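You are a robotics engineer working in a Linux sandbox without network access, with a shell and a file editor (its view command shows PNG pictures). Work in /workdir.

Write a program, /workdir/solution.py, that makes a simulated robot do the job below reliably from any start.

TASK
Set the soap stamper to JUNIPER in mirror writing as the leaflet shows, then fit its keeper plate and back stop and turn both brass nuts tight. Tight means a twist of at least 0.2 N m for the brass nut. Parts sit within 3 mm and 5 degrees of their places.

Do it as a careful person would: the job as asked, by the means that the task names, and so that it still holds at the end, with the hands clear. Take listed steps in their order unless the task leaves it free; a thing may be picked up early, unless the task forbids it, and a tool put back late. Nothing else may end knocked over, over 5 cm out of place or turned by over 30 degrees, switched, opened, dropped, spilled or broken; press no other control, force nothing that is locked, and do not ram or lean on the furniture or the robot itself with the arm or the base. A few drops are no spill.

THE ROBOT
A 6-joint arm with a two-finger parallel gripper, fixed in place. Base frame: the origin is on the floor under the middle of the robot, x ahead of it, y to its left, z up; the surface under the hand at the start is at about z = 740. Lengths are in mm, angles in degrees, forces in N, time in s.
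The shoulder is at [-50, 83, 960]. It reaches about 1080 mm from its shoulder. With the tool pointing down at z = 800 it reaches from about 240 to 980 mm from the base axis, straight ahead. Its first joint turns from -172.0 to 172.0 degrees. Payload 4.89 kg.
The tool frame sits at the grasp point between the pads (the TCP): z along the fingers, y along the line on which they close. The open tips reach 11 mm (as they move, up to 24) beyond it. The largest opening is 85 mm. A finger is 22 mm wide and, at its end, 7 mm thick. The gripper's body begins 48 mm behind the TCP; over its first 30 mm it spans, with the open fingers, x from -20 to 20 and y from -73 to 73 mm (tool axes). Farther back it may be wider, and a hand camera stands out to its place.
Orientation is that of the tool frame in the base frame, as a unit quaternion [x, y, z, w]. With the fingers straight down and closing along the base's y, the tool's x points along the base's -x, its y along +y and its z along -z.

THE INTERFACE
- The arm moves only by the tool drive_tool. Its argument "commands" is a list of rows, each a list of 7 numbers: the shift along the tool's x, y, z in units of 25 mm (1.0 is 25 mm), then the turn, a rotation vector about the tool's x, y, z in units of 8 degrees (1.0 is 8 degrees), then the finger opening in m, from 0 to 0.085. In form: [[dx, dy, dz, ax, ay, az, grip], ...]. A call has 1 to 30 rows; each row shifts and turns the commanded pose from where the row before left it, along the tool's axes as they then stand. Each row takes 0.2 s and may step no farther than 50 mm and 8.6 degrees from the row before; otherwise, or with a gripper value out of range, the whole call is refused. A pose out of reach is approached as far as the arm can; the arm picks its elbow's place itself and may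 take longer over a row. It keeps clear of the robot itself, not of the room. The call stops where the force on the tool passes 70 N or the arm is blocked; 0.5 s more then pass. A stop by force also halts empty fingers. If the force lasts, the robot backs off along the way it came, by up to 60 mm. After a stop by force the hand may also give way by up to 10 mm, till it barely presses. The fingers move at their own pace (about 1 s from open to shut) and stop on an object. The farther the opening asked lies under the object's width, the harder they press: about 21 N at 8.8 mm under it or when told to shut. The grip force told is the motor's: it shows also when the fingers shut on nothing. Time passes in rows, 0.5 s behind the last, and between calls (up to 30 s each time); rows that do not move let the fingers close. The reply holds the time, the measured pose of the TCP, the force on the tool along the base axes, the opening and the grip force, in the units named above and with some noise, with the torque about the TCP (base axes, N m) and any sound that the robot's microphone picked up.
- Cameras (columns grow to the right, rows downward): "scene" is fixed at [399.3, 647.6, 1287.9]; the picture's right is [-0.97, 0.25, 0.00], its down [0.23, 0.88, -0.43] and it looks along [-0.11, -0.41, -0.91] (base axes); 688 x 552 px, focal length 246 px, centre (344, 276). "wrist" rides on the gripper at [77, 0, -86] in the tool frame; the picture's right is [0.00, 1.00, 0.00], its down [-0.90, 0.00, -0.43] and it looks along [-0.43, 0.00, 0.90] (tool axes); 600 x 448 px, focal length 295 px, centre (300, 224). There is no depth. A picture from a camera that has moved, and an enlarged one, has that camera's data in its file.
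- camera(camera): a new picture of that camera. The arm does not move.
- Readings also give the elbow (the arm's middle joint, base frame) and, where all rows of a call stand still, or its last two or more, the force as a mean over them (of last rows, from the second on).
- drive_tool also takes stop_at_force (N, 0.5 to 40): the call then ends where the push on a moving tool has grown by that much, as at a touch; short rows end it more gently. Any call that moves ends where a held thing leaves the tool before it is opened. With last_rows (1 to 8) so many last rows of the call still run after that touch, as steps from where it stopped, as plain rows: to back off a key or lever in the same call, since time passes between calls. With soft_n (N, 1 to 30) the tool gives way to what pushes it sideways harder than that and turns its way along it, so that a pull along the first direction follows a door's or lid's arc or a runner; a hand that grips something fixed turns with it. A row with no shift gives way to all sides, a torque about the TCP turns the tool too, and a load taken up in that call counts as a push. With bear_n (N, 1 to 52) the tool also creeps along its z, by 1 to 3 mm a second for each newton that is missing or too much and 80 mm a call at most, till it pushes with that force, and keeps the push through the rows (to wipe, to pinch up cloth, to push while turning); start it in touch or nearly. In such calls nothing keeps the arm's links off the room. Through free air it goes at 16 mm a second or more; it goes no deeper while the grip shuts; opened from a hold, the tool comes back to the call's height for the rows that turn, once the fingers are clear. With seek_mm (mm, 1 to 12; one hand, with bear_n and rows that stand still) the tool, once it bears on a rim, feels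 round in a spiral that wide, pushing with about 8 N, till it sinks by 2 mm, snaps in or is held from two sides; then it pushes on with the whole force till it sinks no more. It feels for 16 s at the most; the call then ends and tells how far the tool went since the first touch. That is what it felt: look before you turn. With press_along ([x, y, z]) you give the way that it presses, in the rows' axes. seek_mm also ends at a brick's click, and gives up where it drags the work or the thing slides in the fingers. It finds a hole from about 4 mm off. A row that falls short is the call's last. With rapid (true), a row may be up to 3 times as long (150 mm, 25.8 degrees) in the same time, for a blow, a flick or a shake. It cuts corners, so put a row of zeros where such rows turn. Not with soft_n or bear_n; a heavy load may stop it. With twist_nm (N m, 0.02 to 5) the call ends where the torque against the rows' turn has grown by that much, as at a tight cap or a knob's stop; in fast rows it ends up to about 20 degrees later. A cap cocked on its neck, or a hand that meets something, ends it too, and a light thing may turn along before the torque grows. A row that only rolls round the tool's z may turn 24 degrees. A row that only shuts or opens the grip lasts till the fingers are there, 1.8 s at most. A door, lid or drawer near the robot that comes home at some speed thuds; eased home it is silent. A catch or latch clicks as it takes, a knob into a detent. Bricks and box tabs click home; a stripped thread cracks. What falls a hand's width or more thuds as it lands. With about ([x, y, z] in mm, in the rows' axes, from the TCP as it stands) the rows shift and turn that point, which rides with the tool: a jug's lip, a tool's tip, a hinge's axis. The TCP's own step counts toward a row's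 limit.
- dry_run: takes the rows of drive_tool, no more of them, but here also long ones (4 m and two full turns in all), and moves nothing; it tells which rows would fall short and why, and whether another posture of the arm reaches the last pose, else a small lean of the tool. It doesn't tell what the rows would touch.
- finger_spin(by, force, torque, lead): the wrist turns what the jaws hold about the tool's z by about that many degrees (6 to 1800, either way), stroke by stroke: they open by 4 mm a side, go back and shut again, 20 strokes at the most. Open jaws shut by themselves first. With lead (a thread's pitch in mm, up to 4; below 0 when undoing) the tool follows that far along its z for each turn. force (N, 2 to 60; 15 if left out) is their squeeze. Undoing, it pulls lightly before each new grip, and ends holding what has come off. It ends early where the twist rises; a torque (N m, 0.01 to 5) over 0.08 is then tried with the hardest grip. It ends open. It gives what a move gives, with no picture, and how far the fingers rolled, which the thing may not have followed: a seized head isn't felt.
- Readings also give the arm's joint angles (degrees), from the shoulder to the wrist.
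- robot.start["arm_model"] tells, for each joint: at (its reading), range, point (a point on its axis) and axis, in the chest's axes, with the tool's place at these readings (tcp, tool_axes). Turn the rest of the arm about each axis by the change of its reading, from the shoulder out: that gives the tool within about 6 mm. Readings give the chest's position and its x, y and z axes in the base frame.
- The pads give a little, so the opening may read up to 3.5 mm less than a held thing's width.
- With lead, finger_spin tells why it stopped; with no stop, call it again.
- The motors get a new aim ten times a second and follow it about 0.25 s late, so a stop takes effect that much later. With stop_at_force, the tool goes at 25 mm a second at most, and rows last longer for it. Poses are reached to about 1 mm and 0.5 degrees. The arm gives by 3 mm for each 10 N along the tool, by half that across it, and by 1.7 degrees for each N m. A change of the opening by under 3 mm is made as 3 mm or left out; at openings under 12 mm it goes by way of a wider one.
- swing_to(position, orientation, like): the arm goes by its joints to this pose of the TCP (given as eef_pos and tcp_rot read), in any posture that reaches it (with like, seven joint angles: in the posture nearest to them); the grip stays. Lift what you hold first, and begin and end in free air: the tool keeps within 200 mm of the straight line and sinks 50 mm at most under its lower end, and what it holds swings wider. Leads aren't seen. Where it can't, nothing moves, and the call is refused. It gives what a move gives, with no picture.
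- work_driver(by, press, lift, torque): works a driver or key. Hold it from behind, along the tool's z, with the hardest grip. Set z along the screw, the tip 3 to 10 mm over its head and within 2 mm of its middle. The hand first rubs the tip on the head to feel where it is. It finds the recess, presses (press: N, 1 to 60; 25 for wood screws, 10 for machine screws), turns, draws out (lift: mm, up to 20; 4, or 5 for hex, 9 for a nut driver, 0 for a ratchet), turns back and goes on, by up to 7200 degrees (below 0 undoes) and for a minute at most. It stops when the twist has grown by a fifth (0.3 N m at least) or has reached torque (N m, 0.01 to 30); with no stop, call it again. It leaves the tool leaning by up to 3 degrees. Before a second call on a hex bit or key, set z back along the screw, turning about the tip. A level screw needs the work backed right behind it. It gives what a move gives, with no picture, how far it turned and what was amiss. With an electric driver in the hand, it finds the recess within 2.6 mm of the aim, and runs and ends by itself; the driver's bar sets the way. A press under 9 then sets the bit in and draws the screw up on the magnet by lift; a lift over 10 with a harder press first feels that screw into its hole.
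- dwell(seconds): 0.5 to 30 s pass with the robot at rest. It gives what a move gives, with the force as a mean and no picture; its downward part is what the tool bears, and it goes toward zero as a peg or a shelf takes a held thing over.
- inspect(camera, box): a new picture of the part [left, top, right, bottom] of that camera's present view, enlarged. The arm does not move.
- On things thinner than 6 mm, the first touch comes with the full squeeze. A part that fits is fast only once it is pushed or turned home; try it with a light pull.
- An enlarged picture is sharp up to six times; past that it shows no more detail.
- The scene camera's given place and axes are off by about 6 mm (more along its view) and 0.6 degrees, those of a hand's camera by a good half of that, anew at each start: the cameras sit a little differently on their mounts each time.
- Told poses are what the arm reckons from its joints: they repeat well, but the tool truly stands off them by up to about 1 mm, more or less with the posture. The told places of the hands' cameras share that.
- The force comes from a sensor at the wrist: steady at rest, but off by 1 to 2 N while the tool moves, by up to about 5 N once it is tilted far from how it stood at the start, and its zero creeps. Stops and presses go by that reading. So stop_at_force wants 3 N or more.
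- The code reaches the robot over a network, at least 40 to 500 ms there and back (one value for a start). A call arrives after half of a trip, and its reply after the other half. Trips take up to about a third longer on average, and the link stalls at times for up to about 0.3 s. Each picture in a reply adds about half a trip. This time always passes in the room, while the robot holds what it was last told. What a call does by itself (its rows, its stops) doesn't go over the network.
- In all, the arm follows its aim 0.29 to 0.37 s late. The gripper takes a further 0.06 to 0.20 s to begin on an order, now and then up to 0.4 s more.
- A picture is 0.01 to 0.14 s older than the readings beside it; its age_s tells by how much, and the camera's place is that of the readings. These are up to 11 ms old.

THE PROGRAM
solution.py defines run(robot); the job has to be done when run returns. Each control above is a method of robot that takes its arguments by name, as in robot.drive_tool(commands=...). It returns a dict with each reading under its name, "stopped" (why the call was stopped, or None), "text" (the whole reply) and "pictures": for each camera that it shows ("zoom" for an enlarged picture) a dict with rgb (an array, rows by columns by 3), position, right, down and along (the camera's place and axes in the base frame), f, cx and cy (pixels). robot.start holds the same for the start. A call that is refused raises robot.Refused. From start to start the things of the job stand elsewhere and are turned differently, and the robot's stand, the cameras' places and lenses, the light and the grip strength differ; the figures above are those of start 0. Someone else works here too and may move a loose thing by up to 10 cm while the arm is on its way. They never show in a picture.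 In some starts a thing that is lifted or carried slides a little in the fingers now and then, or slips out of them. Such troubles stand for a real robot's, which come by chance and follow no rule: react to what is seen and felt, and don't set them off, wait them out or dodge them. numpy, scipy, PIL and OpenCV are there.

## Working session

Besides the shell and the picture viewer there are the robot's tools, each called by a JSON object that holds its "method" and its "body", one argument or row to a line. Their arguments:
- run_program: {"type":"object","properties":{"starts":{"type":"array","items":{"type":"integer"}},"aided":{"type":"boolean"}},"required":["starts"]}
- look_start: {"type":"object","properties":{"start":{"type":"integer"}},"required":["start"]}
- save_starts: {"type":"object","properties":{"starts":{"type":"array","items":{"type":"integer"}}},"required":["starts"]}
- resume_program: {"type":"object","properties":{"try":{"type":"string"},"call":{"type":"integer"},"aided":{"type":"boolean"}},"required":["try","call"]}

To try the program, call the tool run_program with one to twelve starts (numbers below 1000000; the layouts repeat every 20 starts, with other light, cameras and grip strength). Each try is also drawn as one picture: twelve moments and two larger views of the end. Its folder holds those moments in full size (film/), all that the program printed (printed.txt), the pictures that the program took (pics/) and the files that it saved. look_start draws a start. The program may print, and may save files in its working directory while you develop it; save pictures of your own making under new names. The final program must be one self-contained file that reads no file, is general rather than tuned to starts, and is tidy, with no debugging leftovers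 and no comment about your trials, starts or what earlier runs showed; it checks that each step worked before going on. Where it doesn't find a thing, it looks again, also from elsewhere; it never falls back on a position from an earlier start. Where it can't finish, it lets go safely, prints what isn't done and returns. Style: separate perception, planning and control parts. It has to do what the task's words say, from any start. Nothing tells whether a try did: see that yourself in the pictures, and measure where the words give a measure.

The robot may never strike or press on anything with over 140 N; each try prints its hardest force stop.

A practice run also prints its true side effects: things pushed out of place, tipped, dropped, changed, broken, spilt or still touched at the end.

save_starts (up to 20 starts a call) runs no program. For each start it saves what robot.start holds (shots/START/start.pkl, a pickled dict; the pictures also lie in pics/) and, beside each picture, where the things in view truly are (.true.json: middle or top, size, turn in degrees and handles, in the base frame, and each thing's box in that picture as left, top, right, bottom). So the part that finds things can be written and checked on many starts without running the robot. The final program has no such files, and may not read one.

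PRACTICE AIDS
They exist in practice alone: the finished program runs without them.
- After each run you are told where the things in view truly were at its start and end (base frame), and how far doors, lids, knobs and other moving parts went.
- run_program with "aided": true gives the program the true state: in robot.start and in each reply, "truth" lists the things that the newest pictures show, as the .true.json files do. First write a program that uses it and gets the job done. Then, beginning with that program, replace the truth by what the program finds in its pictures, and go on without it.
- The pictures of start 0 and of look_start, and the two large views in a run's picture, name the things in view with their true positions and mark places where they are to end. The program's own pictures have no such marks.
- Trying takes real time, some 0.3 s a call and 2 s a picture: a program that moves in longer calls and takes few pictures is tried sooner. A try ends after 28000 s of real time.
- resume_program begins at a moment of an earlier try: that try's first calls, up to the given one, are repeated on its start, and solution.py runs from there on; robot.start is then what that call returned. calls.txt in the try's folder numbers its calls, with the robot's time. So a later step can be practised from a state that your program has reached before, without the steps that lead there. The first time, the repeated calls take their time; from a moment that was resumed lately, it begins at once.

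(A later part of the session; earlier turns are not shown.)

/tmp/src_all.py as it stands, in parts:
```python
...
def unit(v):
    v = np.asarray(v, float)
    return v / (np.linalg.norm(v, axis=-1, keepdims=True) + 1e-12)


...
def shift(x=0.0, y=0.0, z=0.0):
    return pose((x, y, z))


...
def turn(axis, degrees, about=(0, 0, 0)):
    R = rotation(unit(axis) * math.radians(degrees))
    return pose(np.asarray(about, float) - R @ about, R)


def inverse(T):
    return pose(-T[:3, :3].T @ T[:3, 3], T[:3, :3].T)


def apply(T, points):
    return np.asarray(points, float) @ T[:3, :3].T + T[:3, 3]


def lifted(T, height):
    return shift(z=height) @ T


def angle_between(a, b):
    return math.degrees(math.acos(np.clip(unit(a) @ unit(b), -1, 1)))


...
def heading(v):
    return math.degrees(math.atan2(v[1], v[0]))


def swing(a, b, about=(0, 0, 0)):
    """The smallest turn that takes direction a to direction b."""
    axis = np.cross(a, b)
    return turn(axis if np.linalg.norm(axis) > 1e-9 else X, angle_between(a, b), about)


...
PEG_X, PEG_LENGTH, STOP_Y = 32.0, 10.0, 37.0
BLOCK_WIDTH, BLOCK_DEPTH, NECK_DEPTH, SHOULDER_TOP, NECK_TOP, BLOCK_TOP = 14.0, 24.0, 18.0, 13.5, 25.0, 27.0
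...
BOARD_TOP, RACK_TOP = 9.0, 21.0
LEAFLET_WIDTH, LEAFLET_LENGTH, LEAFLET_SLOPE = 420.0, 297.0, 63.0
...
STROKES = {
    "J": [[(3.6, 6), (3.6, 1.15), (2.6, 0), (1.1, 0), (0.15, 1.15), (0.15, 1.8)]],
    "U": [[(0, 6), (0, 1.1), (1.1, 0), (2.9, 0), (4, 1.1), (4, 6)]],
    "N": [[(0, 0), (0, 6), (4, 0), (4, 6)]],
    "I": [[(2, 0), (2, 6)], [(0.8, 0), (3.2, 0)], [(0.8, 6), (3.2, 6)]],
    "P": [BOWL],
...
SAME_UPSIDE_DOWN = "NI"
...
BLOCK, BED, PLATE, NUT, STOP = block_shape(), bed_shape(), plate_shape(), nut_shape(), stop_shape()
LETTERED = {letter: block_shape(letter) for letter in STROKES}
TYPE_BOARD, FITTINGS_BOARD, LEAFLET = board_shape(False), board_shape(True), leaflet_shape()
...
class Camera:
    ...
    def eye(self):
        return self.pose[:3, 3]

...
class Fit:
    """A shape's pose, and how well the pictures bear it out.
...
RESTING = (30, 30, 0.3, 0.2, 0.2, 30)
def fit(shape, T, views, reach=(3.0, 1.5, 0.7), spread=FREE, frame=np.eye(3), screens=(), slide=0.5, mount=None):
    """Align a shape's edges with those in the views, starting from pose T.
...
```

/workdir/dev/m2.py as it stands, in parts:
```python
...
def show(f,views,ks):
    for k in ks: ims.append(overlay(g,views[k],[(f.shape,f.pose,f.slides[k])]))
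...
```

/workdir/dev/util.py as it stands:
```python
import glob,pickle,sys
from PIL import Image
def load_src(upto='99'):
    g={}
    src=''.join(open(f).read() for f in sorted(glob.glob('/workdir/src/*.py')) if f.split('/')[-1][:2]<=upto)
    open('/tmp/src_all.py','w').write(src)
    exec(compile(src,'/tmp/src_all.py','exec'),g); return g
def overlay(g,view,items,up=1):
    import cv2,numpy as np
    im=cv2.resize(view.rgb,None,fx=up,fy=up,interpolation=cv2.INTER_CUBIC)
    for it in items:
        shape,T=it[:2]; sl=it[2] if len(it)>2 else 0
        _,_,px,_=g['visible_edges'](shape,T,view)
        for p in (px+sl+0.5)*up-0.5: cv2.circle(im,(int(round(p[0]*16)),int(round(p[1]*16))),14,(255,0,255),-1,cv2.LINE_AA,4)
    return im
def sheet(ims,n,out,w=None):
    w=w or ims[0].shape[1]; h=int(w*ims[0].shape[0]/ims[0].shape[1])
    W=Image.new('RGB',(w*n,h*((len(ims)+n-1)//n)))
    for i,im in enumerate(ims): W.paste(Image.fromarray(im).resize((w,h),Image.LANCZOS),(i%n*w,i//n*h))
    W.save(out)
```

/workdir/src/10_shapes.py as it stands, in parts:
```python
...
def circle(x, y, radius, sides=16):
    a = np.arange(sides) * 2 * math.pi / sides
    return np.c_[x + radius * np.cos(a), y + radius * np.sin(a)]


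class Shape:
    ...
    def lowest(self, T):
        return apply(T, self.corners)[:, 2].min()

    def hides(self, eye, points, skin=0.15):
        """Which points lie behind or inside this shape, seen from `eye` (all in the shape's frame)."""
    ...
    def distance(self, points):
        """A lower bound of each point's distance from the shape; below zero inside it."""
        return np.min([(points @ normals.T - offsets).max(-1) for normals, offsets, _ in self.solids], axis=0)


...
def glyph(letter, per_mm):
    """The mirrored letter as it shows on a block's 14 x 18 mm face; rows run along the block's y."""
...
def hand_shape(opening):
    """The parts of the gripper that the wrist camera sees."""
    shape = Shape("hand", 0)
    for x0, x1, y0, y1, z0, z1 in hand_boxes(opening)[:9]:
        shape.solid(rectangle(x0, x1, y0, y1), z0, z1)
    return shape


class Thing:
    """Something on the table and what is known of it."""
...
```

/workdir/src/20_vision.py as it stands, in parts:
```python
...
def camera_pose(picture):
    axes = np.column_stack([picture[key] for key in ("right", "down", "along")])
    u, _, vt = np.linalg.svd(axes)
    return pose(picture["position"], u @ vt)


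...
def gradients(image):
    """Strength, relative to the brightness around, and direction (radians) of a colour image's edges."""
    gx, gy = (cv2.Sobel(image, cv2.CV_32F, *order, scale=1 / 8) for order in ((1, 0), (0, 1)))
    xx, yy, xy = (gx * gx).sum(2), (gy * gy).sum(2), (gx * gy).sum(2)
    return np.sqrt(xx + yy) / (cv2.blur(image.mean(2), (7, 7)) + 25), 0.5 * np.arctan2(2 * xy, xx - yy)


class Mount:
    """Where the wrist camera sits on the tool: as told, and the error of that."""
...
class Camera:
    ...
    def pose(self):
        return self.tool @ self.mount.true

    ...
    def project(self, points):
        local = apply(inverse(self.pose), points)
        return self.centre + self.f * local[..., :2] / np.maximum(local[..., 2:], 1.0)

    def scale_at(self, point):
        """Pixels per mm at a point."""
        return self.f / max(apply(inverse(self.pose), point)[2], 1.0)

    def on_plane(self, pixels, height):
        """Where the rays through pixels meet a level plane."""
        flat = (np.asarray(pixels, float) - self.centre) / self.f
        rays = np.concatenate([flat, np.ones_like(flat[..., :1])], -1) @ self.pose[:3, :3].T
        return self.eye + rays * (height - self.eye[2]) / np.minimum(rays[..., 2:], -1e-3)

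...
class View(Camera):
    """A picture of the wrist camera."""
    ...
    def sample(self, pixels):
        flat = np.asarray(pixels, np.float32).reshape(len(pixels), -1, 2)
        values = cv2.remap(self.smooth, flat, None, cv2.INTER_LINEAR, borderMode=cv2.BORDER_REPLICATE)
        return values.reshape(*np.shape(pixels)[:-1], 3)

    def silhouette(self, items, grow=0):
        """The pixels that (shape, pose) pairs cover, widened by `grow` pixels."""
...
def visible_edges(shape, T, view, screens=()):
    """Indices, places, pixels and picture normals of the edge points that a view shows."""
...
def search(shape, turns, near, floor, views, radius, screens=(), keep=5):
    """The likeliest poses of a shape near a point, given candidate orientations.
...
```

View /workdir/pics/s1.png

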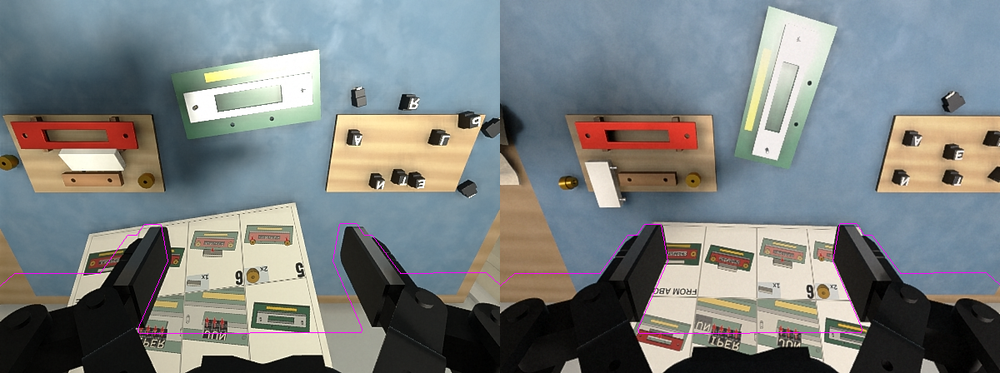

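```bash
cd /workdir; cat > src/30_scene.py <<'EOF'
# =============================================================================
# Perception: finding and recognising things
# =============================================================================

def spun(bases, step, span=360):
    """Each base orientation at every heading."""
    return np.array([(turn(Z, a) @ base)[:3, :3] for base in bases for a in np.arange(0, span, step)])


def all_turns(count, spins):
    """Orientations whose z axes cover the sphere evenly, each with several spins about that axis."""
    k = np.arange(count) + 0.5
    height, around = 1 - 2 * k / count, k * math.pi * (3 - math.sqrt(5))
    axes = np.c_[np.sqrt(1 - height ** 2)[:, None] * np.c_[np.cos(around), np.sin(around)], height]
    return np.array([(swing(Z, axis) @ turn(Z, a))[:3, :3] for axis in axes for a in np.arange(spins) * 180 / spins])


# The ways in which each kind of thing rests on a level surface.
RESTS = {
    BLOCK: [np.eye(4), turn(Y, 90), turn(X, 90), turn(X, 106)],
    NUT: [np.eye(4), turn(X, 90), turn(X, 180)],
    STOP: [np.eye(4), turn(X, 90), turn(Y, 90), turn(X, 180)],
    PLATE: [np.eye(4)],
}
RESTING_TURNS = {
    BLOCK: np.vstack([spun(RESTS[BLOCK][:1], 9, 180), spun(RESTS[BLOCK][1:], 9)]),
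    NUT: np.vstack([spun(RESTS[NUT][::2], 360), spun(RESTS[NUT][1:2], 10)]),
    STOP: np.vstack([spun(RESTS[STOP][::3], 6, 180), spun(RESTS[STOP][1:3], 6)]),
    PLATE: spun(RESTS[PLATE], 4, 180),
}
ANY_TURNS = {BLOCK: all_turns(150, 12), NUT: all_turns(250, 1), STOP: all_turns(220, 15), PLATE: all_turns(220, 18)}
CONFIRMED = 0.6         # the least score of a fit that is believed


def chroma(image):
    """Redness and blueness of each pixel, which shade changes little."""
    logs = np.log(np.asarray(image, np.float32) + 8)
    return logs[..., 0] - logs[..., 1], logs[..., 2] - logs[..., 1]


class TableMap:
    """The table from above, pieced together from overview pictures, with colours relative to the mat's."""

    CELL = 4.0
    ORIGIN = np.array([150.0, -600.0])
    SIZE = (240, 400)

    def __init__(self, views, height):
        self.points = self.ORIGIN + self.CELL * np.stack(np.indices(self.SIZE), -1)
        self.red, self.blue, self.light, nearness = np.zeros((4, *self.SIZE), np.float32)
        places = np.dstack([self.points, np.full(self.SIZE, height)])
        for view in views:
            pixels = view.project(places)
            column, row = np.clip(np.round(pixels), 0, np.array(view.size) - 1).astype(int).transpose(2, 0, 1)
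            seen = view.inside(pixels, 2) & ~view.silhouette(view.screens, 18)[row, column]
            colours = view.sample(pixels)
            red, blue = chroma(colours)
            mat = seen & (blue - red > np.percentile((blue - red)[seen], 70))
            near = seen / np.linalg.norm(places - view.eye, axis=-1)
            better = near > nearness
            nearness[better] = near[better]
            self.red[better] = (red - np.median(red[mat]))[better]
            self.blue[better] = (blue - np.median(blue[mat]))[better]
            self.light[better] = (colours.mean(-1) / np.median(colours[mat]))[better]
        self.seen = nearness > 0
        self.green = self.seen & (self.red + self.blue < -0.13) & (self.red < 0.16)
        self.wood = self.seen & (self.red > 0.23) & (self.blue < -0.2)
        self.mat = self.seen & (self.blue - self.red > -0.2) & ~self.green
        labels, _ = ndimage.label(ndimage.binary_opening(self.mat, iterations=2))
        largest = np.argwhere(labels == 1 + np.bincount(labels.ravel(), minlength=2)[1:].argmax())
        self.outline = cv2.convexHull((self.ORIGIN + self.CELL * largest).astype(np.float32))
        hull = np.zeros(self.SIZE, np.uint8)
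        cv2.fillConvexPoly(hull, cv2.convexHull(largest[:, ::-1].astype(np.int32)), 1)
        self.inland = ndimage.distance_transform_edt(hull) * self.CELL      # distance from the mat's border

    def at(self, field, places):
        cells = np.round((np.asarray(places)[..., :2] - self.ORIGIN) / self.CELL).astype(int)
        return field[np.clip(cells[..., 0], 0, self.SIZE[0] - 1), np.clip(cells[..., 1], 0, self.SIZE[1] - 1)]

    def peaks(self, mask, size, count):
        """The places on the mat round which a mask is densest."""
        density = ndimage.gaussian_filter((mask & (self.inland > 10)).astype(float), size / self.CELL)
        for _ in range(count):
            cell = np.unravel_index(density.argmax(), self.SIZE)
            if density[cell] < 0.02:
                return
            density[np.linalg.norm(self.points - self.points[cell], axis=-1) < 2.2 * size] = 0
            yield self.points[cell]

    def leaflet_feet(self):
        """Likely middles and headings of the leaflet's lower edge: paper behind a line, mat before it."""
        paper = self.seen & ~self.mat & ~self.wood & (self.light > 0.6)
        offsets = self.CELL * (np.stack(np.indices((115, 115)), -1) - 57)
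        found = []
        for angle in range(-45, 46, 3):
            behind, along = np.moveaxis(offsets @ turn(Z, angle)[:2, :2], -1, 0)
            band = (np.abs(along) < LEAFLET_WIDTH / 2) & (np.abs(behind) < 20)
            merit = np.minimum(*(cv2.filter2D(mask.astype(np.float32), -1, (band & side).astype(np.float32))
                                 for mask, side in ((paper, behind > 0), (self.mat, behind < 0))))
            cell = np.unravel_index(merit.argmax(), self.SIZE)
            found.append((merit[cell], self.points[cell], angle))
        return [(place, angle) for _, place, angle in sorted(found, key=lambda item: -item[0])[:4]]


class World:
    """What is known to stand on the table."""

    def __init__(self, table):
        self.table = table
        self.things = []
        self.map = None

    def all(self, kind):
        return [thing for thing in self.things if thing.kind is kind]

    def one(self, kind):
        return next(iter(self.all(kind)), None)

    def add(self, thing):
        self.things.append(thing)
        return thing

    def forget(self, thing):
        if thing in self.things:
            self.things.remove(thing)

    def items(self, but=(), near=None, within=200):
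        """(shape, pose) pairs of the things, optionally only of those near a point."""
        return [(thing.kind, thing.pose) for thing in self.things if thing not in but and
                (near is None or np.linalg.norm(thing.middle - near) < within + thing.kind.radius)]

    def floor(self, place, but=()):
        """The height of the surface on which a small thing would rest at a place."""
        heights = self.table + np.arange(0, 34, 0.5)
        column = np.c_[np.tile(place[:2], (len(heights), 1)), heights]
        filled = np.zeros(len(heights), bool)
        for thing in self.things:
            if thing.kind in (BED, TYPE_BOARD, FITTINGS_BOARD, PLATE) and thing not in but:
                filled |= thing.kind.distance(apply(inverse(thing.pose), column)) < 0.3
        return heights[filled].max() if filled.any() else self.table


def best_views(views, point, count):
    """The views that show a point from nearest, clear of the hand and the picture's border."""
    def shows(view):
        hidden = any(shape.hides(apply(inverse(T), view.eye), apply(inverse(T), [point]))[0] for shape, T in view.screens)
        return view.inside(view.project(point), 30) and not hidden
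    return sorted(filter(shows, views), key=lambda view: np.linalg.norm(view.eye - point))[:count]


def find_level(shape, places, floor, views, screens=()):
    """The best fit of a large, level thing near any of some places."""
    fits = []
    for place in places:
        near = np.r_[place[:2], floor + shape.middle[2]]
        shown = best_views(views, near, 1)
        if shown:
            starts = search(shape, spun([np.eye(4)], 4), near, floor, shown, 50, screens, keep=4)
            fits += [fit(shape, T, shown, (7, 4, 2, 1), RESTING, screens=screens) for T in starts]
    return max(fits, key=lambda found: found.evidence, default=None)


def find_leaflet(table_map, height, views):
    fits = []
    for place, angle in table_map.leaflet_feet():
        T = shift(*place, height + 1) @ turn(Z, angle - 90) @ turn(X, LEAFLET_SLOPE)
        shown = sorted(views, key=lambda view: abs(view.eye[1] - place[1]))[:2]
        fits += [fit(LEAFLET, T @ shift(x=slip), shown, (14, 8, 4), (30, 30, 1, 1, 1, 10), slide=3) for slip in (-20, 0, 20)]
    return max(fits, key=lambda found: found.evidence)


def find_fixtures(world, views):
    """Enter the leaflet, the bed, the keeper plate and the two boards in the world, as far as they show."""
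    table_map = world.map = TableMap(views, world.table + 5)
    leaflet = find_leaflet(table_map, world.table, views)
    beyond = np.zeros(table_map.SIZE, bool)
    if leaflet.score > 0.25:
        world.add(Thing(LEAFLET, leaflet.pose))
        local = (table_map.points - leaflet.pose[:2, 3]) @ unit(leaflet.pose[:2, :2].T).T
        beyond = (local[..., 1] > 0) & (np.abs(local[..., 0]) < LEAFLET_WIDTH / 2 + local[..., 1])
    bed = find_level(BED, table_map.peaks(table_map.green & ~beyond, 45, 3), world.table, views)
    if bed and bed.score > 0.45:
        world.add(Thing(BED, bed.pose))
    reds = list(table_map.peaks((table_map.red > 0.45) & (table_map.blue > -0.7) & ~beyond, 30, 2))
    plates = [find_level(PLATE, reds, world.table + height, views) for height in (RACK_TOP, 0)]
    plate = max(filter(None, plates), key=lambda found: found.evidence, default=None)
    if plate and plate.score > 0.45:
        world.add(Thing(PLATE, plate.pose))
    boards = []
    for place in table_map.peaks(table_map.wood & ~beyond, 60, 4):
        board = find_level(TYPE_BOARD, [place], world.table, views)
        if board and board.score > 0.4 and all(np.linalg.norm(board.middle - other.middle) > 130 for other in boards + world.all(BED)):
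            boards.append(board)
    racked = [Fit(FITTINGS_BOARD, board.pose @ turn(Z, a), best_views(views, board.middle, 1), world.items())
              for board in boards for a in (0, 180)]
    gains = [found.evidence - Fit(TYPE_BOARD, found.pose, best_views(views, found.middle, 1), world.items()).evidence
             for found in racked]
    for k, board in enumerate(boards):
        chosen = int(np.argmax(gains))
        world.add(Thing(FITTINGS_BOARD, racked[chosen].pose) if chosen // 2 == k else Thing(TYPE_BOARD, board.pose))


def unexplained_spots(world, view):
    """Pixels of a view round which there are edges that no known thing accounts for, the clearest first."""
    rows, columns = np.indices(view.rgb.shape[:2])
    ground = view.on_plane(np.dstack([columns, rows]), world.table + 10)
    scale = view.scale_at(ground[len(ground) // 3, ground.shape[1] // 2])
    known = np.zeros(rows.shape, np.uint8)
    small = []
    for thing in world.things:
        if thing.kind in (BLOCK, NUT, STOP, LEAFLET):
            small.append((thing.kind, thing.pose))
        else:
            for pixel in visible_edges(thing.kind, thing.pose, view)[2]:
                cv2.circle(known, tuple(np.round(pixel).astype(int).tolist()), int(2.5 + 2.5 * scale), 1, -1)
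    known = (known > 0) | view.silhouette(small, 2 + 4 * scale) | view.silhouette(view.screens, 8)
    edges = (gradients(view.smooth)[0] > 0.06) & ~known & (world.map.at(world.map.inland, ground) > 8)
    density = cv2.GaussianBlur(edges.astype(np.float32), (0, 0), 8 * scale) * scale
    summits = (density == cv2.dilate(density, np.ones((int(12 * scale) | 1,) * 2, np.uint8))) & (density > 0.07)
    spots = np.argwhere(summits)
    return [spot[::-1].astype(float) for spot in spots[np.argsort(-density[summits])]]


def colour_suits(shape, T, view):
    """Whether the colours inside a shape's outline could be those of such a thing."""
    inside = view.silhouette([(shape, T)], -1) & ~view.silhouette(view.screens, 2)
    around = view.silhouette([(shape, T)], 8 * view.scale_at(T[:3, 3])) & ~inside
    if inside.sum() < 20:
        return True
    red, blue = chroma(view.smooth[inside])
    light = view.smooth[inside].mean(1)
    background = np.median(view.smooth[around].mean(1))
    tinted = np.median(red - blue)
    if shape is BLOCK:
        return abs(tinted) < 0.42 and np.percentile(light, 30) < 1.15 * background
    if shape is NUT:
        return np.percentile(-blue, 85) > 0.6 or np.median(light) > 225
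    if shape is STOP:
        return abs(tinted) < 0.45 and np.percentile(light, 70) > 0.85 * background
    return np.median(red) > 0.25


def rested(world, found, views, screens=(), but=()):
    """The fit made exact on the assumption that the thing rests level, if it is near that and fits as well."""
    kind, T = (BLOCK if found.shape in LETTERED.values() else found.shape), found.pose
    up = T[2, :3]
    ups = [(rest @ turn(Z, a))[2, :3] for rest in RESTS[kind] for a in (0, 180)]
    if kind is NUT:
        ups = [Z, -Z, unit(up * (1, 1, 0))]
    nearest = max(ups, key=lambda other: other @ up)
    level = swing(T[:3, :3] @ nearest, Z, found.middle) @ T
    floor = world.floor(found.middle, but)
    if kind is STOP and nearest[2] > 0.9 and abs(kind.lowest(level) + PEG_LENGTH - world.table - RACK_TOP) < 1.2:
        floor = world.table + RACK_TOP - PEG_LENGTH
    if angle_between(nearest, up) > 7 or abs(floor - kind.lowest(level)) > 3:
        return found
    exact = fit(found.shape, lifted(level, floor - kind.lowest(level)), views, (1.5, 0.7), RESTING, screens=screens)
    return exact if exact.score > found.score - 0.04 else found


def locate(world, kind, near, views, radius=14, but=(), anyhow=False):
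    """The best fit of a small thing near a point. With `anyhow` it need not rest level; that takes two views."""
    screens = [item for item in world.items(but, near, 60) if item[0] is not LEAFLET]
    standing = [(shape, T) for shape, T in screens if shape in (BLOCK, NUT, STOP)]
    turns = np.vstack([RESTING_TURNS[kind], ANY_TURNS[kind]]) if anyhow else RESTING_TURNS[kind]
    size = kind.radius / 20
    fits = []
    for T in search(kind, turns, near, world.floor(near, but), views, radius, standing, keep=8 if anyhow else 5):
        middle = apply(T, kind.middle)
        if len(views) > 1:
            found = fit(kind, T, views, (2.5 * size, 1.5 * size, 0.7), screens=screens)
            fits.append(rested(world, found, views, screens, but))
            continue
        for floor in {world.floor(middle + 5 * way, but) for way in (X, -X, Y, -Y)}:
            moved = views[0].on_plane(views[0].project(middle), middle[2] + floor - kind.lowest(T))
            fits.append(fit(kind, pose(moved - middle) @ T, views, (2.5 * size, 1.5 * size, 0.7), RESTING, screens=screens))
    fits.sort(key=lambda found: -found.evidence)
    return next((found for found in fits if colour_suits(kind, found.pose, views[0])), None)


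GLYPHS = {letter: glyph(letter, 4)[2:-2, 2:-2].astype(np.float32) for letter in STROKES}


def read_letter(T, view):
    """The letter on a block's face and the block's pose with that letter upright; None where it isn't clear."""
    if angle_between(T[:3, 2], view.eye - T[:3, 3]) > 65:
        return None
    y, x = (np.indices((84, 68)) + 0.5) / 4
    face = view.sample(view.project(apply(T, np.dstack([x - 8.5, y - 10.5, np.full(x.shape, BLOCK_TOP)]))))
    face = np.ascontiguousarray(face.min(2))
    core = face[12:-12, 12:-12]
    face = np.clip(face, np.percentile(core, 35), np.percentile(core, 90))
    matches = [(cv2.matchTemplate(face[::way, ::way].copy(), shape, cv2.TM_CCOEFF_NORMED).max(), letter, way)
               for letter, shape in GLYPHS.items() for way in ((1,) if letter in SAME_UPSIDE_DOWN else (1, -1))]
    (best, letter, way), (second, _, _) = sorted(matches, reverse=True)[:2]
    if best < 0.6 or best - second < 0.04:
        return None
    return letter, T @ turn(Z, 0 if way > 0 else 180)


EOF
cat > dev/common.py <<'EOF'
import sys,time; sys.path.insert(0,'/workdir/dev')
from util import *
g=load_src(globals().get('UPTO','99')); globals().update({k:v for k,v in g.items() if not k.startswith("__")})
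np.set_printoptions(precision=2,suppress=True,linewidth=160)
d=pickle.load(open('/workdir/shots/1/start.pkl','rb'))
TOLD=inverse(pose(d['eef_pos'],Rotation.from_quat(d['tcp_rot']).as_matrix()))@camera_pose(d['pictures']['wrist'])
HAND=[(hand_shape(85),np.eye(4))]
EOF
cat > dev/c2.py <<'EOF'
exec(open('dev/common.py').read())
ims=[]
for r in sorted(glob.glob('runs/00[56]_*')):
    D=pickle.load(open(r+'/data.pkl','rb')); tr={t['name']:t for t in D['truth']}
    mount=Mount(TOLD); t0=time.time()
    views=[View(e['pic'],mount,HAND) for e in D['log'] if str(e['tag']).startswith('full')]
    w=World(740.); find_fixtures(w,views)
    out=[]
    for t in w.things:
        name={'bed':'stamp bed','leaflet':'soap stamper leaflet'}.get(t.name,t.name); T=tr[name]
        c=t.middle if t.kind is not LEAFLET else t.pose[:3,3]+96.5*unit(t.pose[:3,1]*(1,1,0))
        sc=Fit(t.kind,t.pose,best_views(views,t.middle,1)).score
        out.append(f"{t.name[:4]} {np.round(c[:2]-T['centre'][:2]).astype(int)} {(heading(t.pose[:3,0])-T['yaw']+180)%360-180:.0f} s{sc:.2f}")
    print(r[-2:],f'{time.time()-t0:.1f}s',' | '.join(out))
    v=views[0]; im=overlay(g,v,w.items())
    for p in unexplained_spots(w,v): cv2.circle(im,tuple(p.astype(int).tolist()),8,(255,255,0),1)
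    ims.append(im[:300])
sheet(ims[:9],3,'pics/s1.png')
EOF
python3 dev/c2.py
```

```text
10 2.5s leaf [0 4] 0 s0.97 | bed [0 3] 1 s0.84 | keep [-2  3] -180 s0.85 | type [-1  4] 0 s0.89 | fitt [-1  3] 0 s0.64
12 2.5s leaf [ 1 -3] 0 s0.95 | bed [ 0 -1] -0 s0.84 | keep [-2  1] -0 s0.49 | fitt [ 1 -1] -0 s0.58 | type [ 0 -3] 180 s0.73
20 2.5s leaf [ 2 -2] -1 s0.83 | bed [ 0 -1] 0 s0.81 | keep [-1 -2] -0 s0.73 | fitt [ 0 -2] -0 s0.71 | type [ 0 -2] 180 s0.97
22 2.5s leaf [8 2] 1 s0.96 | bed [7 1] 0 s0.92 | keep [5 0] -0 s0.88 | fitt [6 1] -0 s0.57 | type [5 1] 0 s0.76
24 2.4s leaf [-2  0] -1 s0.61 | bed [-7  1] -1 s0.74 | keep [-4  1] 180 s0.76 | fitt [-5  1] -0 s0.68 | type [-6  3] -0 s0.75
26 2.4s leaf [-2  2] -0 s0.60 | bed [-5  4] -0 s0.88 | keep [-6  5] -0 s0.76 | fitt [  3 536] 178 s0.66 | type [ -12 -601] 2 s0.55
28 2.4s leaf [3 1] 1 s0.80 | bed [2 0] 0 s0.89 | keep [0 0] 180 s0.79 | type [1 0] 0 s0.71 | fitt [2 1] -0 s0.66
29 2.1s leaf [-1 -1] 0 s0.80 | bed [23  8] 0 s0.59 | keep [-3 -2] 180 s0.78 | type [-3 -2] 0 s0.80 | fitt [-3 -2] -0 s0.71
34 1.8s leaf [-4  2] 0 s0.78 | keep [-8  4] 0 s0.81 | fitt [-8  2] 0 s0.65 | type [-6  3] 1 s0.63 | type [  -3 -137] 68 s0.52
36 2.3s leaf [-7 -3] 1 s0.60 | bed [-6 -2] -0 s0.79 | keep [-7 -2] -180 s0.81 | fitt [-6 -2] -0 s0.67 | type [-7 -5] 0 s0.80
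```

View /workdir/pics/s1.png

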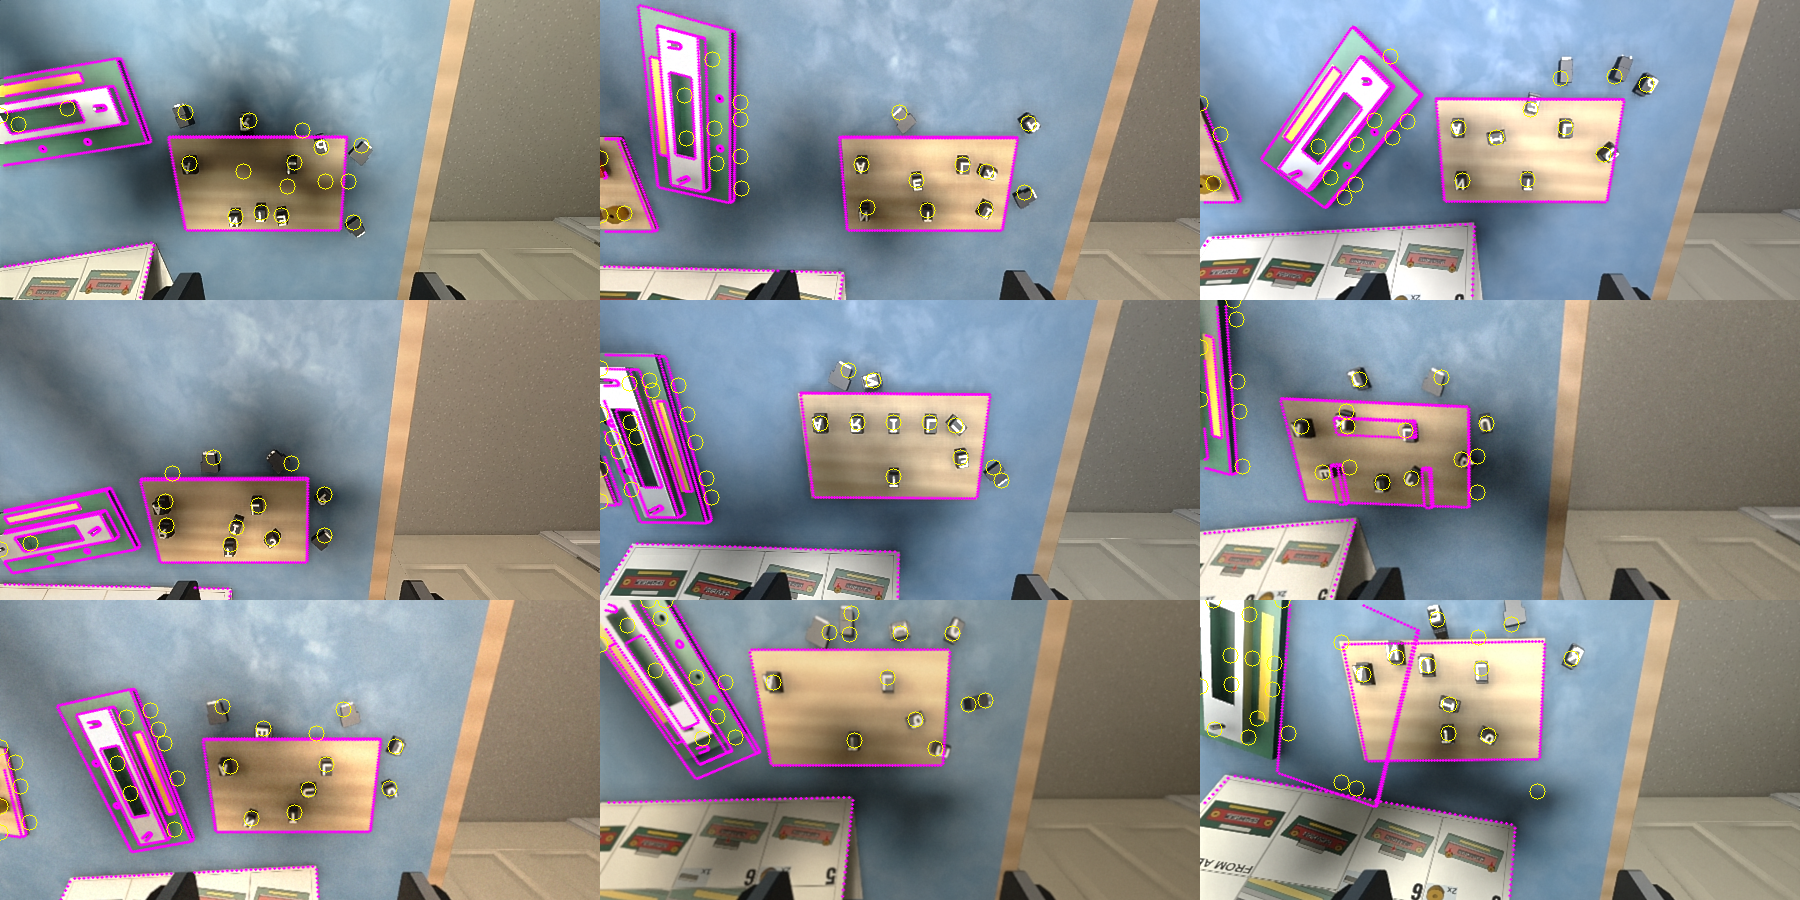

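```bash
cd /workdir; python3 - <<'EOF'
s=open('src/30_scene.py').read()
a=s.index("def best_views"); b=s.index("def find_leaflet")
s=s[:a]+'''def best_views(views, point, radius, count):
    """The views that show most of a point's surroundings, clear of the hand; of those the nearest."""
    ring = np.c_[circle(point[0], point[1], radius, 12), np.full(12, point[2])]

    def merit(view):
        shown = view.inside(view.project(ring), 4)
        for shape, T in view.screens:
            shown &= ~shape.hides(apply(inverse(T), view.eye), apply(inverse(T), ring))
        return shown.mean() - np.linalg.norm(view.eye - point) / 500
    return sorted(views, key=merit, reverse=True)[:count]


def find_level(shape, places, floor, views):
    """The best fit of a large, level thing near any of some places."""
    fits = []
    for place in places:
        near = np.r_[place[:2], floor + shape.middle[2]]
        shown = best_views(views, near, shape.radius, 2)
        for view in shown:
            starts = search(shape, spun([np.eye(4)], 4), near, floor, [view], 60, keep=3)
            fits += [fit(shape, T, shown, (7, 4, 2, 1), RESTING, slide=2.5) for T in starts]
    return max(fits, key=lambda found: found.evidence, default=None)


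'''+s[b:]
a=s.index("    bed = find_level(BED"); b=s.index("def unexplained_spots")
s=s[:a]+'''    other = table_map.seen & ~table_map.mat & ~table_map.wood
    places = [*table_map.peaks(table_map.green & ~beyond, 45, 2), *table_map.peaks(other & ~beyond, 45, 2)]
    bed = find_level(BED, places, world.table, views)
    if bed and bed.score > 0.5:
        world.add(Thing(BED, bed.pose))
    reds = list(table_map.peaks((table_map.red > 0.45) & (table_map.blue > -0.7) & ~beyond, 30, 2))
    plates = [find_level(PLATE, reds, world.table + height, views) for height in (RACK_TOP, 0)]
    plate = max(filter(None, plates), key=lambda found: found.evidence, default=None)
    if plate and plate.score > 0.4:
        world.add(Thing(PLATE, plate.pose))
    boards = []
    grid = np.array(list(itertools.product(range(-110, 111, 10), range(-60, 61, 10), [0])))
    for place in table_map.peaks(table_map.wood & ~beyond, 60, 4):
        board = find_level(TYPE_BOARD, [place], world.table, views)
        if (board.score > 0.4 and table_map.at(table_map.mat, apply(board.pose, grid)).mean() < 0.3 and
                all(np.linalg.norm(board.middle - known.middle) > 130 for known in boards + world.all(BED))):
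            boards.append(board)

    def rack_merit(T):
        """How likely a board is to be the one with the racks, lying this way round."""
        shown, rails = best_views(views, T[:3, 3], 120, 1), apply(T, (0, -40, RACK_TOP))
        plain, racked = (Fit(shape, T, shown, world.items()).evidence for shape in (TYPE_BOARD, FITTINGS_BOARD))
        return racked - plain + sum(100 for thing in world.all(PLATE) if np.linalg.norm(thing.middle - rails) < 30)
    ways = [(board, board.pose @ turn(Z, a)) for board in boards for a in (0, 180)]
    chosen, T = max(ways, key=lambda way: rack_merit(way[1]), default=(None, None))
    for board in boards:
        world.add(Thing(FITTINGS_BOARD, T) if board is chosen else Thing(TYPE_BOARD, board.pose))


'''+s[b:]
open('src/30_scene.py','w').write(s)
EOF
sed -i 's/best_views(views,t.middle,1)/best_views(views,t.middle,100,1)/' dev/c2.py; python3 dev/c2.py
cat > dev/c3.py <<'EOF'
exec(open('dev/common.py').read())
ims=[]; KIND=lambda n:BLOCK if 'block' in n else NUT if 'nut' in n else STOP
mode=sys.argv[1]
for r in sorted(glob.glob('runs/00[56]_*')):
    D=pickle.load(open(r+'/data.pkl','rb')); tr={t['name']:t for t in D['truth']}; tc={(t['name'],tuple(t['centre'])):t for t in D['truth']}
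    mount=Mount(TOLD); t0=time.time(); w=World(740.)
    views=[View(e['pic'],mount,HAND) for e in D['log'] if str(e['tag']).startswith('full') or e['tag']=='bed']
    for n,k,z in(('stamp bed',BED,740),('type board',TYPE_BOARD,740),('fittings board',FITTINGS_BOARD,740),('keeper plate',PLATE,761)):
        w.add(Thing(k,shift(*tr[n]['centre'][:2],z)@turn(Z,tr[n]['yaw'])))
    fit(BED,w.things[0].pose,views,(12,8,5,3,1.5,1),(.3,.3,.1,.1,.1,.3),mount=mount,slide=0.5)
    for t in w.things: t.pose=fit(t.kind,t.pose,views,(3,1.5,1),RESTING).pose
    out=[];sc=[]
    for e in D['log']:
        if e['tag'][0]!='A': continue
        t=tc[e['tag'][1:]]; k=KIND(t['name']); vs=[View(e['pic'],mount,HAND)]
        if mode=='2': vs+=[View(x['pic'],mount,HAND) for x in D['log'] if x['tag'][0]=='B' and x['tag'][1:]==e['tag'][1:]]
        near=np.array(t['centre'])+np.r_[np.random.uniform(-7,7,2),0]
        f=locate(w,k,near,vs,anyhow=mode=='2')
        if f is None: out.append(f"{t['name']} NONE"); ims.append(vs[0].rgb); continue
        err=f.middle-t['centre']; tilt=angle_between(f.pose[:3,2],Z); bad=np.abs(err).max()>2.5 or abs(tilt-t['tilt'])>4 or f.score<.6
        L=None
        if k is BLOCK:
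            L=read_letter(f.pose,vs[0])
            if t['tilt']<30: bad|=L is None or L[0]!=t['name'][7].upper() or (t['tilt']==0 and abs((heading(L[1][:3,0])-t['yaw']+90)%(180 if L[0] in 'NI' else 360)-90)>3)
            elif L: bad|=L[0]!=t['name'][7].upper()
        sc.append(f.score)
        if bad: out.append(f"{t['name'][:9]} {err.round(1)} tilt {tilt:.0f}/{t['tilt']} s{f.score:.2f} {L and L[0]}"); ims.append(overlay(g,vs[0],[(k,f.pose,f.slides[0])]))
        if mode=='1':
            for k2 in (BLOCK,NUT,STOP):
                if k2 is not k:
                    f2=locate(w,k2,near,vs)
                    if f2 and f2.score>.5: out.append(f"[{t['name'][:9]} as {k2.name} {f2.score:.2f}]")
    print(r[-2:],f'{time.time()-t0:.1f}s',np.round(np.percentile(sc,[0,20,50]),2),' | '.join(out))
if ims: sheet(ims[:15],5,'pics/s1.png',360)
EOF
python3 dev/c3.py 1
```

```text
10 5.5s leaf [0 4] 0 s0.97 | bed [-1  2] 1 s0.64 | keep [0 3] -0 s0.66 | type [-1  3] 0 s0.89 | fitt [0 3] 0 s0.66
12 5.5s leaf [ 1 -3] 0 s0.95 | bed [ 2 -1] -0 s0.81 | keep [0 0] 180 s0.76 | fitt [ 3 -1] -0 s0.45 | type [ 2 -2] 180 s0.49
20 5.7s leaf [ 2 -2] -1 s0.83 | bed [-2 -2] -0 s0.59 | keep [-1 -2] -0 s0.72 | fitt [ 0 -2] -0 s0.71 | type [-1 -2] 180 s0.89
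22 5.8s leaf [8 2] 1 s0.96 | bed [6 1] 0 s0.90 | keep [6 0] 180 s0.85 | fitt [8 1] -0 s0.52 | type [7 1] 0 s0.66
24 5.8s leaf [-2  0] -1 s0.61 | bed [-9  3] -1 s0.21 | keep [-7 -1] 180 s0.36 | fitt [-8  1] -0 s0.36 | type [-10   1] -0 s0.16
26 5.8s leaf [-2  2] -0 s0.60 | bed [-4  5] -0 s0.77 | keep [-4  5] -0 s0.58 | fitt [-3  4] -0 s0.52 | type [-3  5] -0 s0.77
28 5.9s leaf [3 1] 1 s0.97 | bed [4 1] -0 s0.75 | keep [0 0] 180 s0.79 | type [4 1] 0 s0.41 | fitt [4 1] -0 s0.45
29 5.4s leaf [-1 -1] 0 s0.80 | bed [-2 -2] 0 s0.87 | keep [-2 -3] 180 s0.64 | type [-3 -2] -0 s0.83 | fitt [-2 -2] -0 s0.59
34 5.3s leaf [-4  2] 0 s0.78 | bed [-8 -1] 1 s0.35 | keep [-9  2] 0 s0.49 | fitt [-11   2] 0 s0.40 | type [-11   2] 1 s0.39
36 5.5s leaf [-7 -3] 1 s0.60 | bed [-8 -1] -0 s0.26 | keep [-7 -2] 0 s0.78 | fitt [-9 -2] 0 s0.37 | type [-9 -3] 0 s0.49
10 9.4s [0.7  0.86 0.88] back stop [-10.3   1.   -7.7] tilt 90/62 s0.70 None
12 9.1s [0.81 0.87 0.89] [brass nut as back stop 0.53]
20 9.4s [0.69 0.84 0.88] [letter a  as back stop 0.54] | back stop [-0.7 -0.9  9.3] tilt 180/0 s0.69 None
22 9.7s [0.72 0.79 0.88] back stop [-6.8  0.8  9.4] tilt 0/0 s0.72 None
24 9.8s [0.64 0.76 0.83] letter u  [ 0.3 -0.5 -1. ] tilt 0/0 s0.71 U | [letter r  as back stop 0.51] | back stop [-0.8 -0.3  9.4] tilt 180/0 s0.64 None | [brass nut as back stop 0.58]
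26 10.9s [0.72 0.83 0.89] [letter a  as back stop 0.56]
28 10.6s [0.78 0.83 0.85] [letter e  as back stop 0.52] | [brass nut as block 0.50]
29 10.5s [0.66 0.84 0.86] letter l  [ 0.2  0.6 -2.9] tilt 106/0 s0.66 None | [back stop as block 0.51]
34 10.4s [0.64 0.8  0.87] [letter j  as back stop 0.52] | letter e  [-0.4 -0.8 -5.4] tilt 106/22 s0.68 None | back stop [-0.4  0.1  9.3] tilt 180/0 s0.77 None
36 10.6s [0.77 0.83 0.85] [letter u  as back stop 0.60]
```

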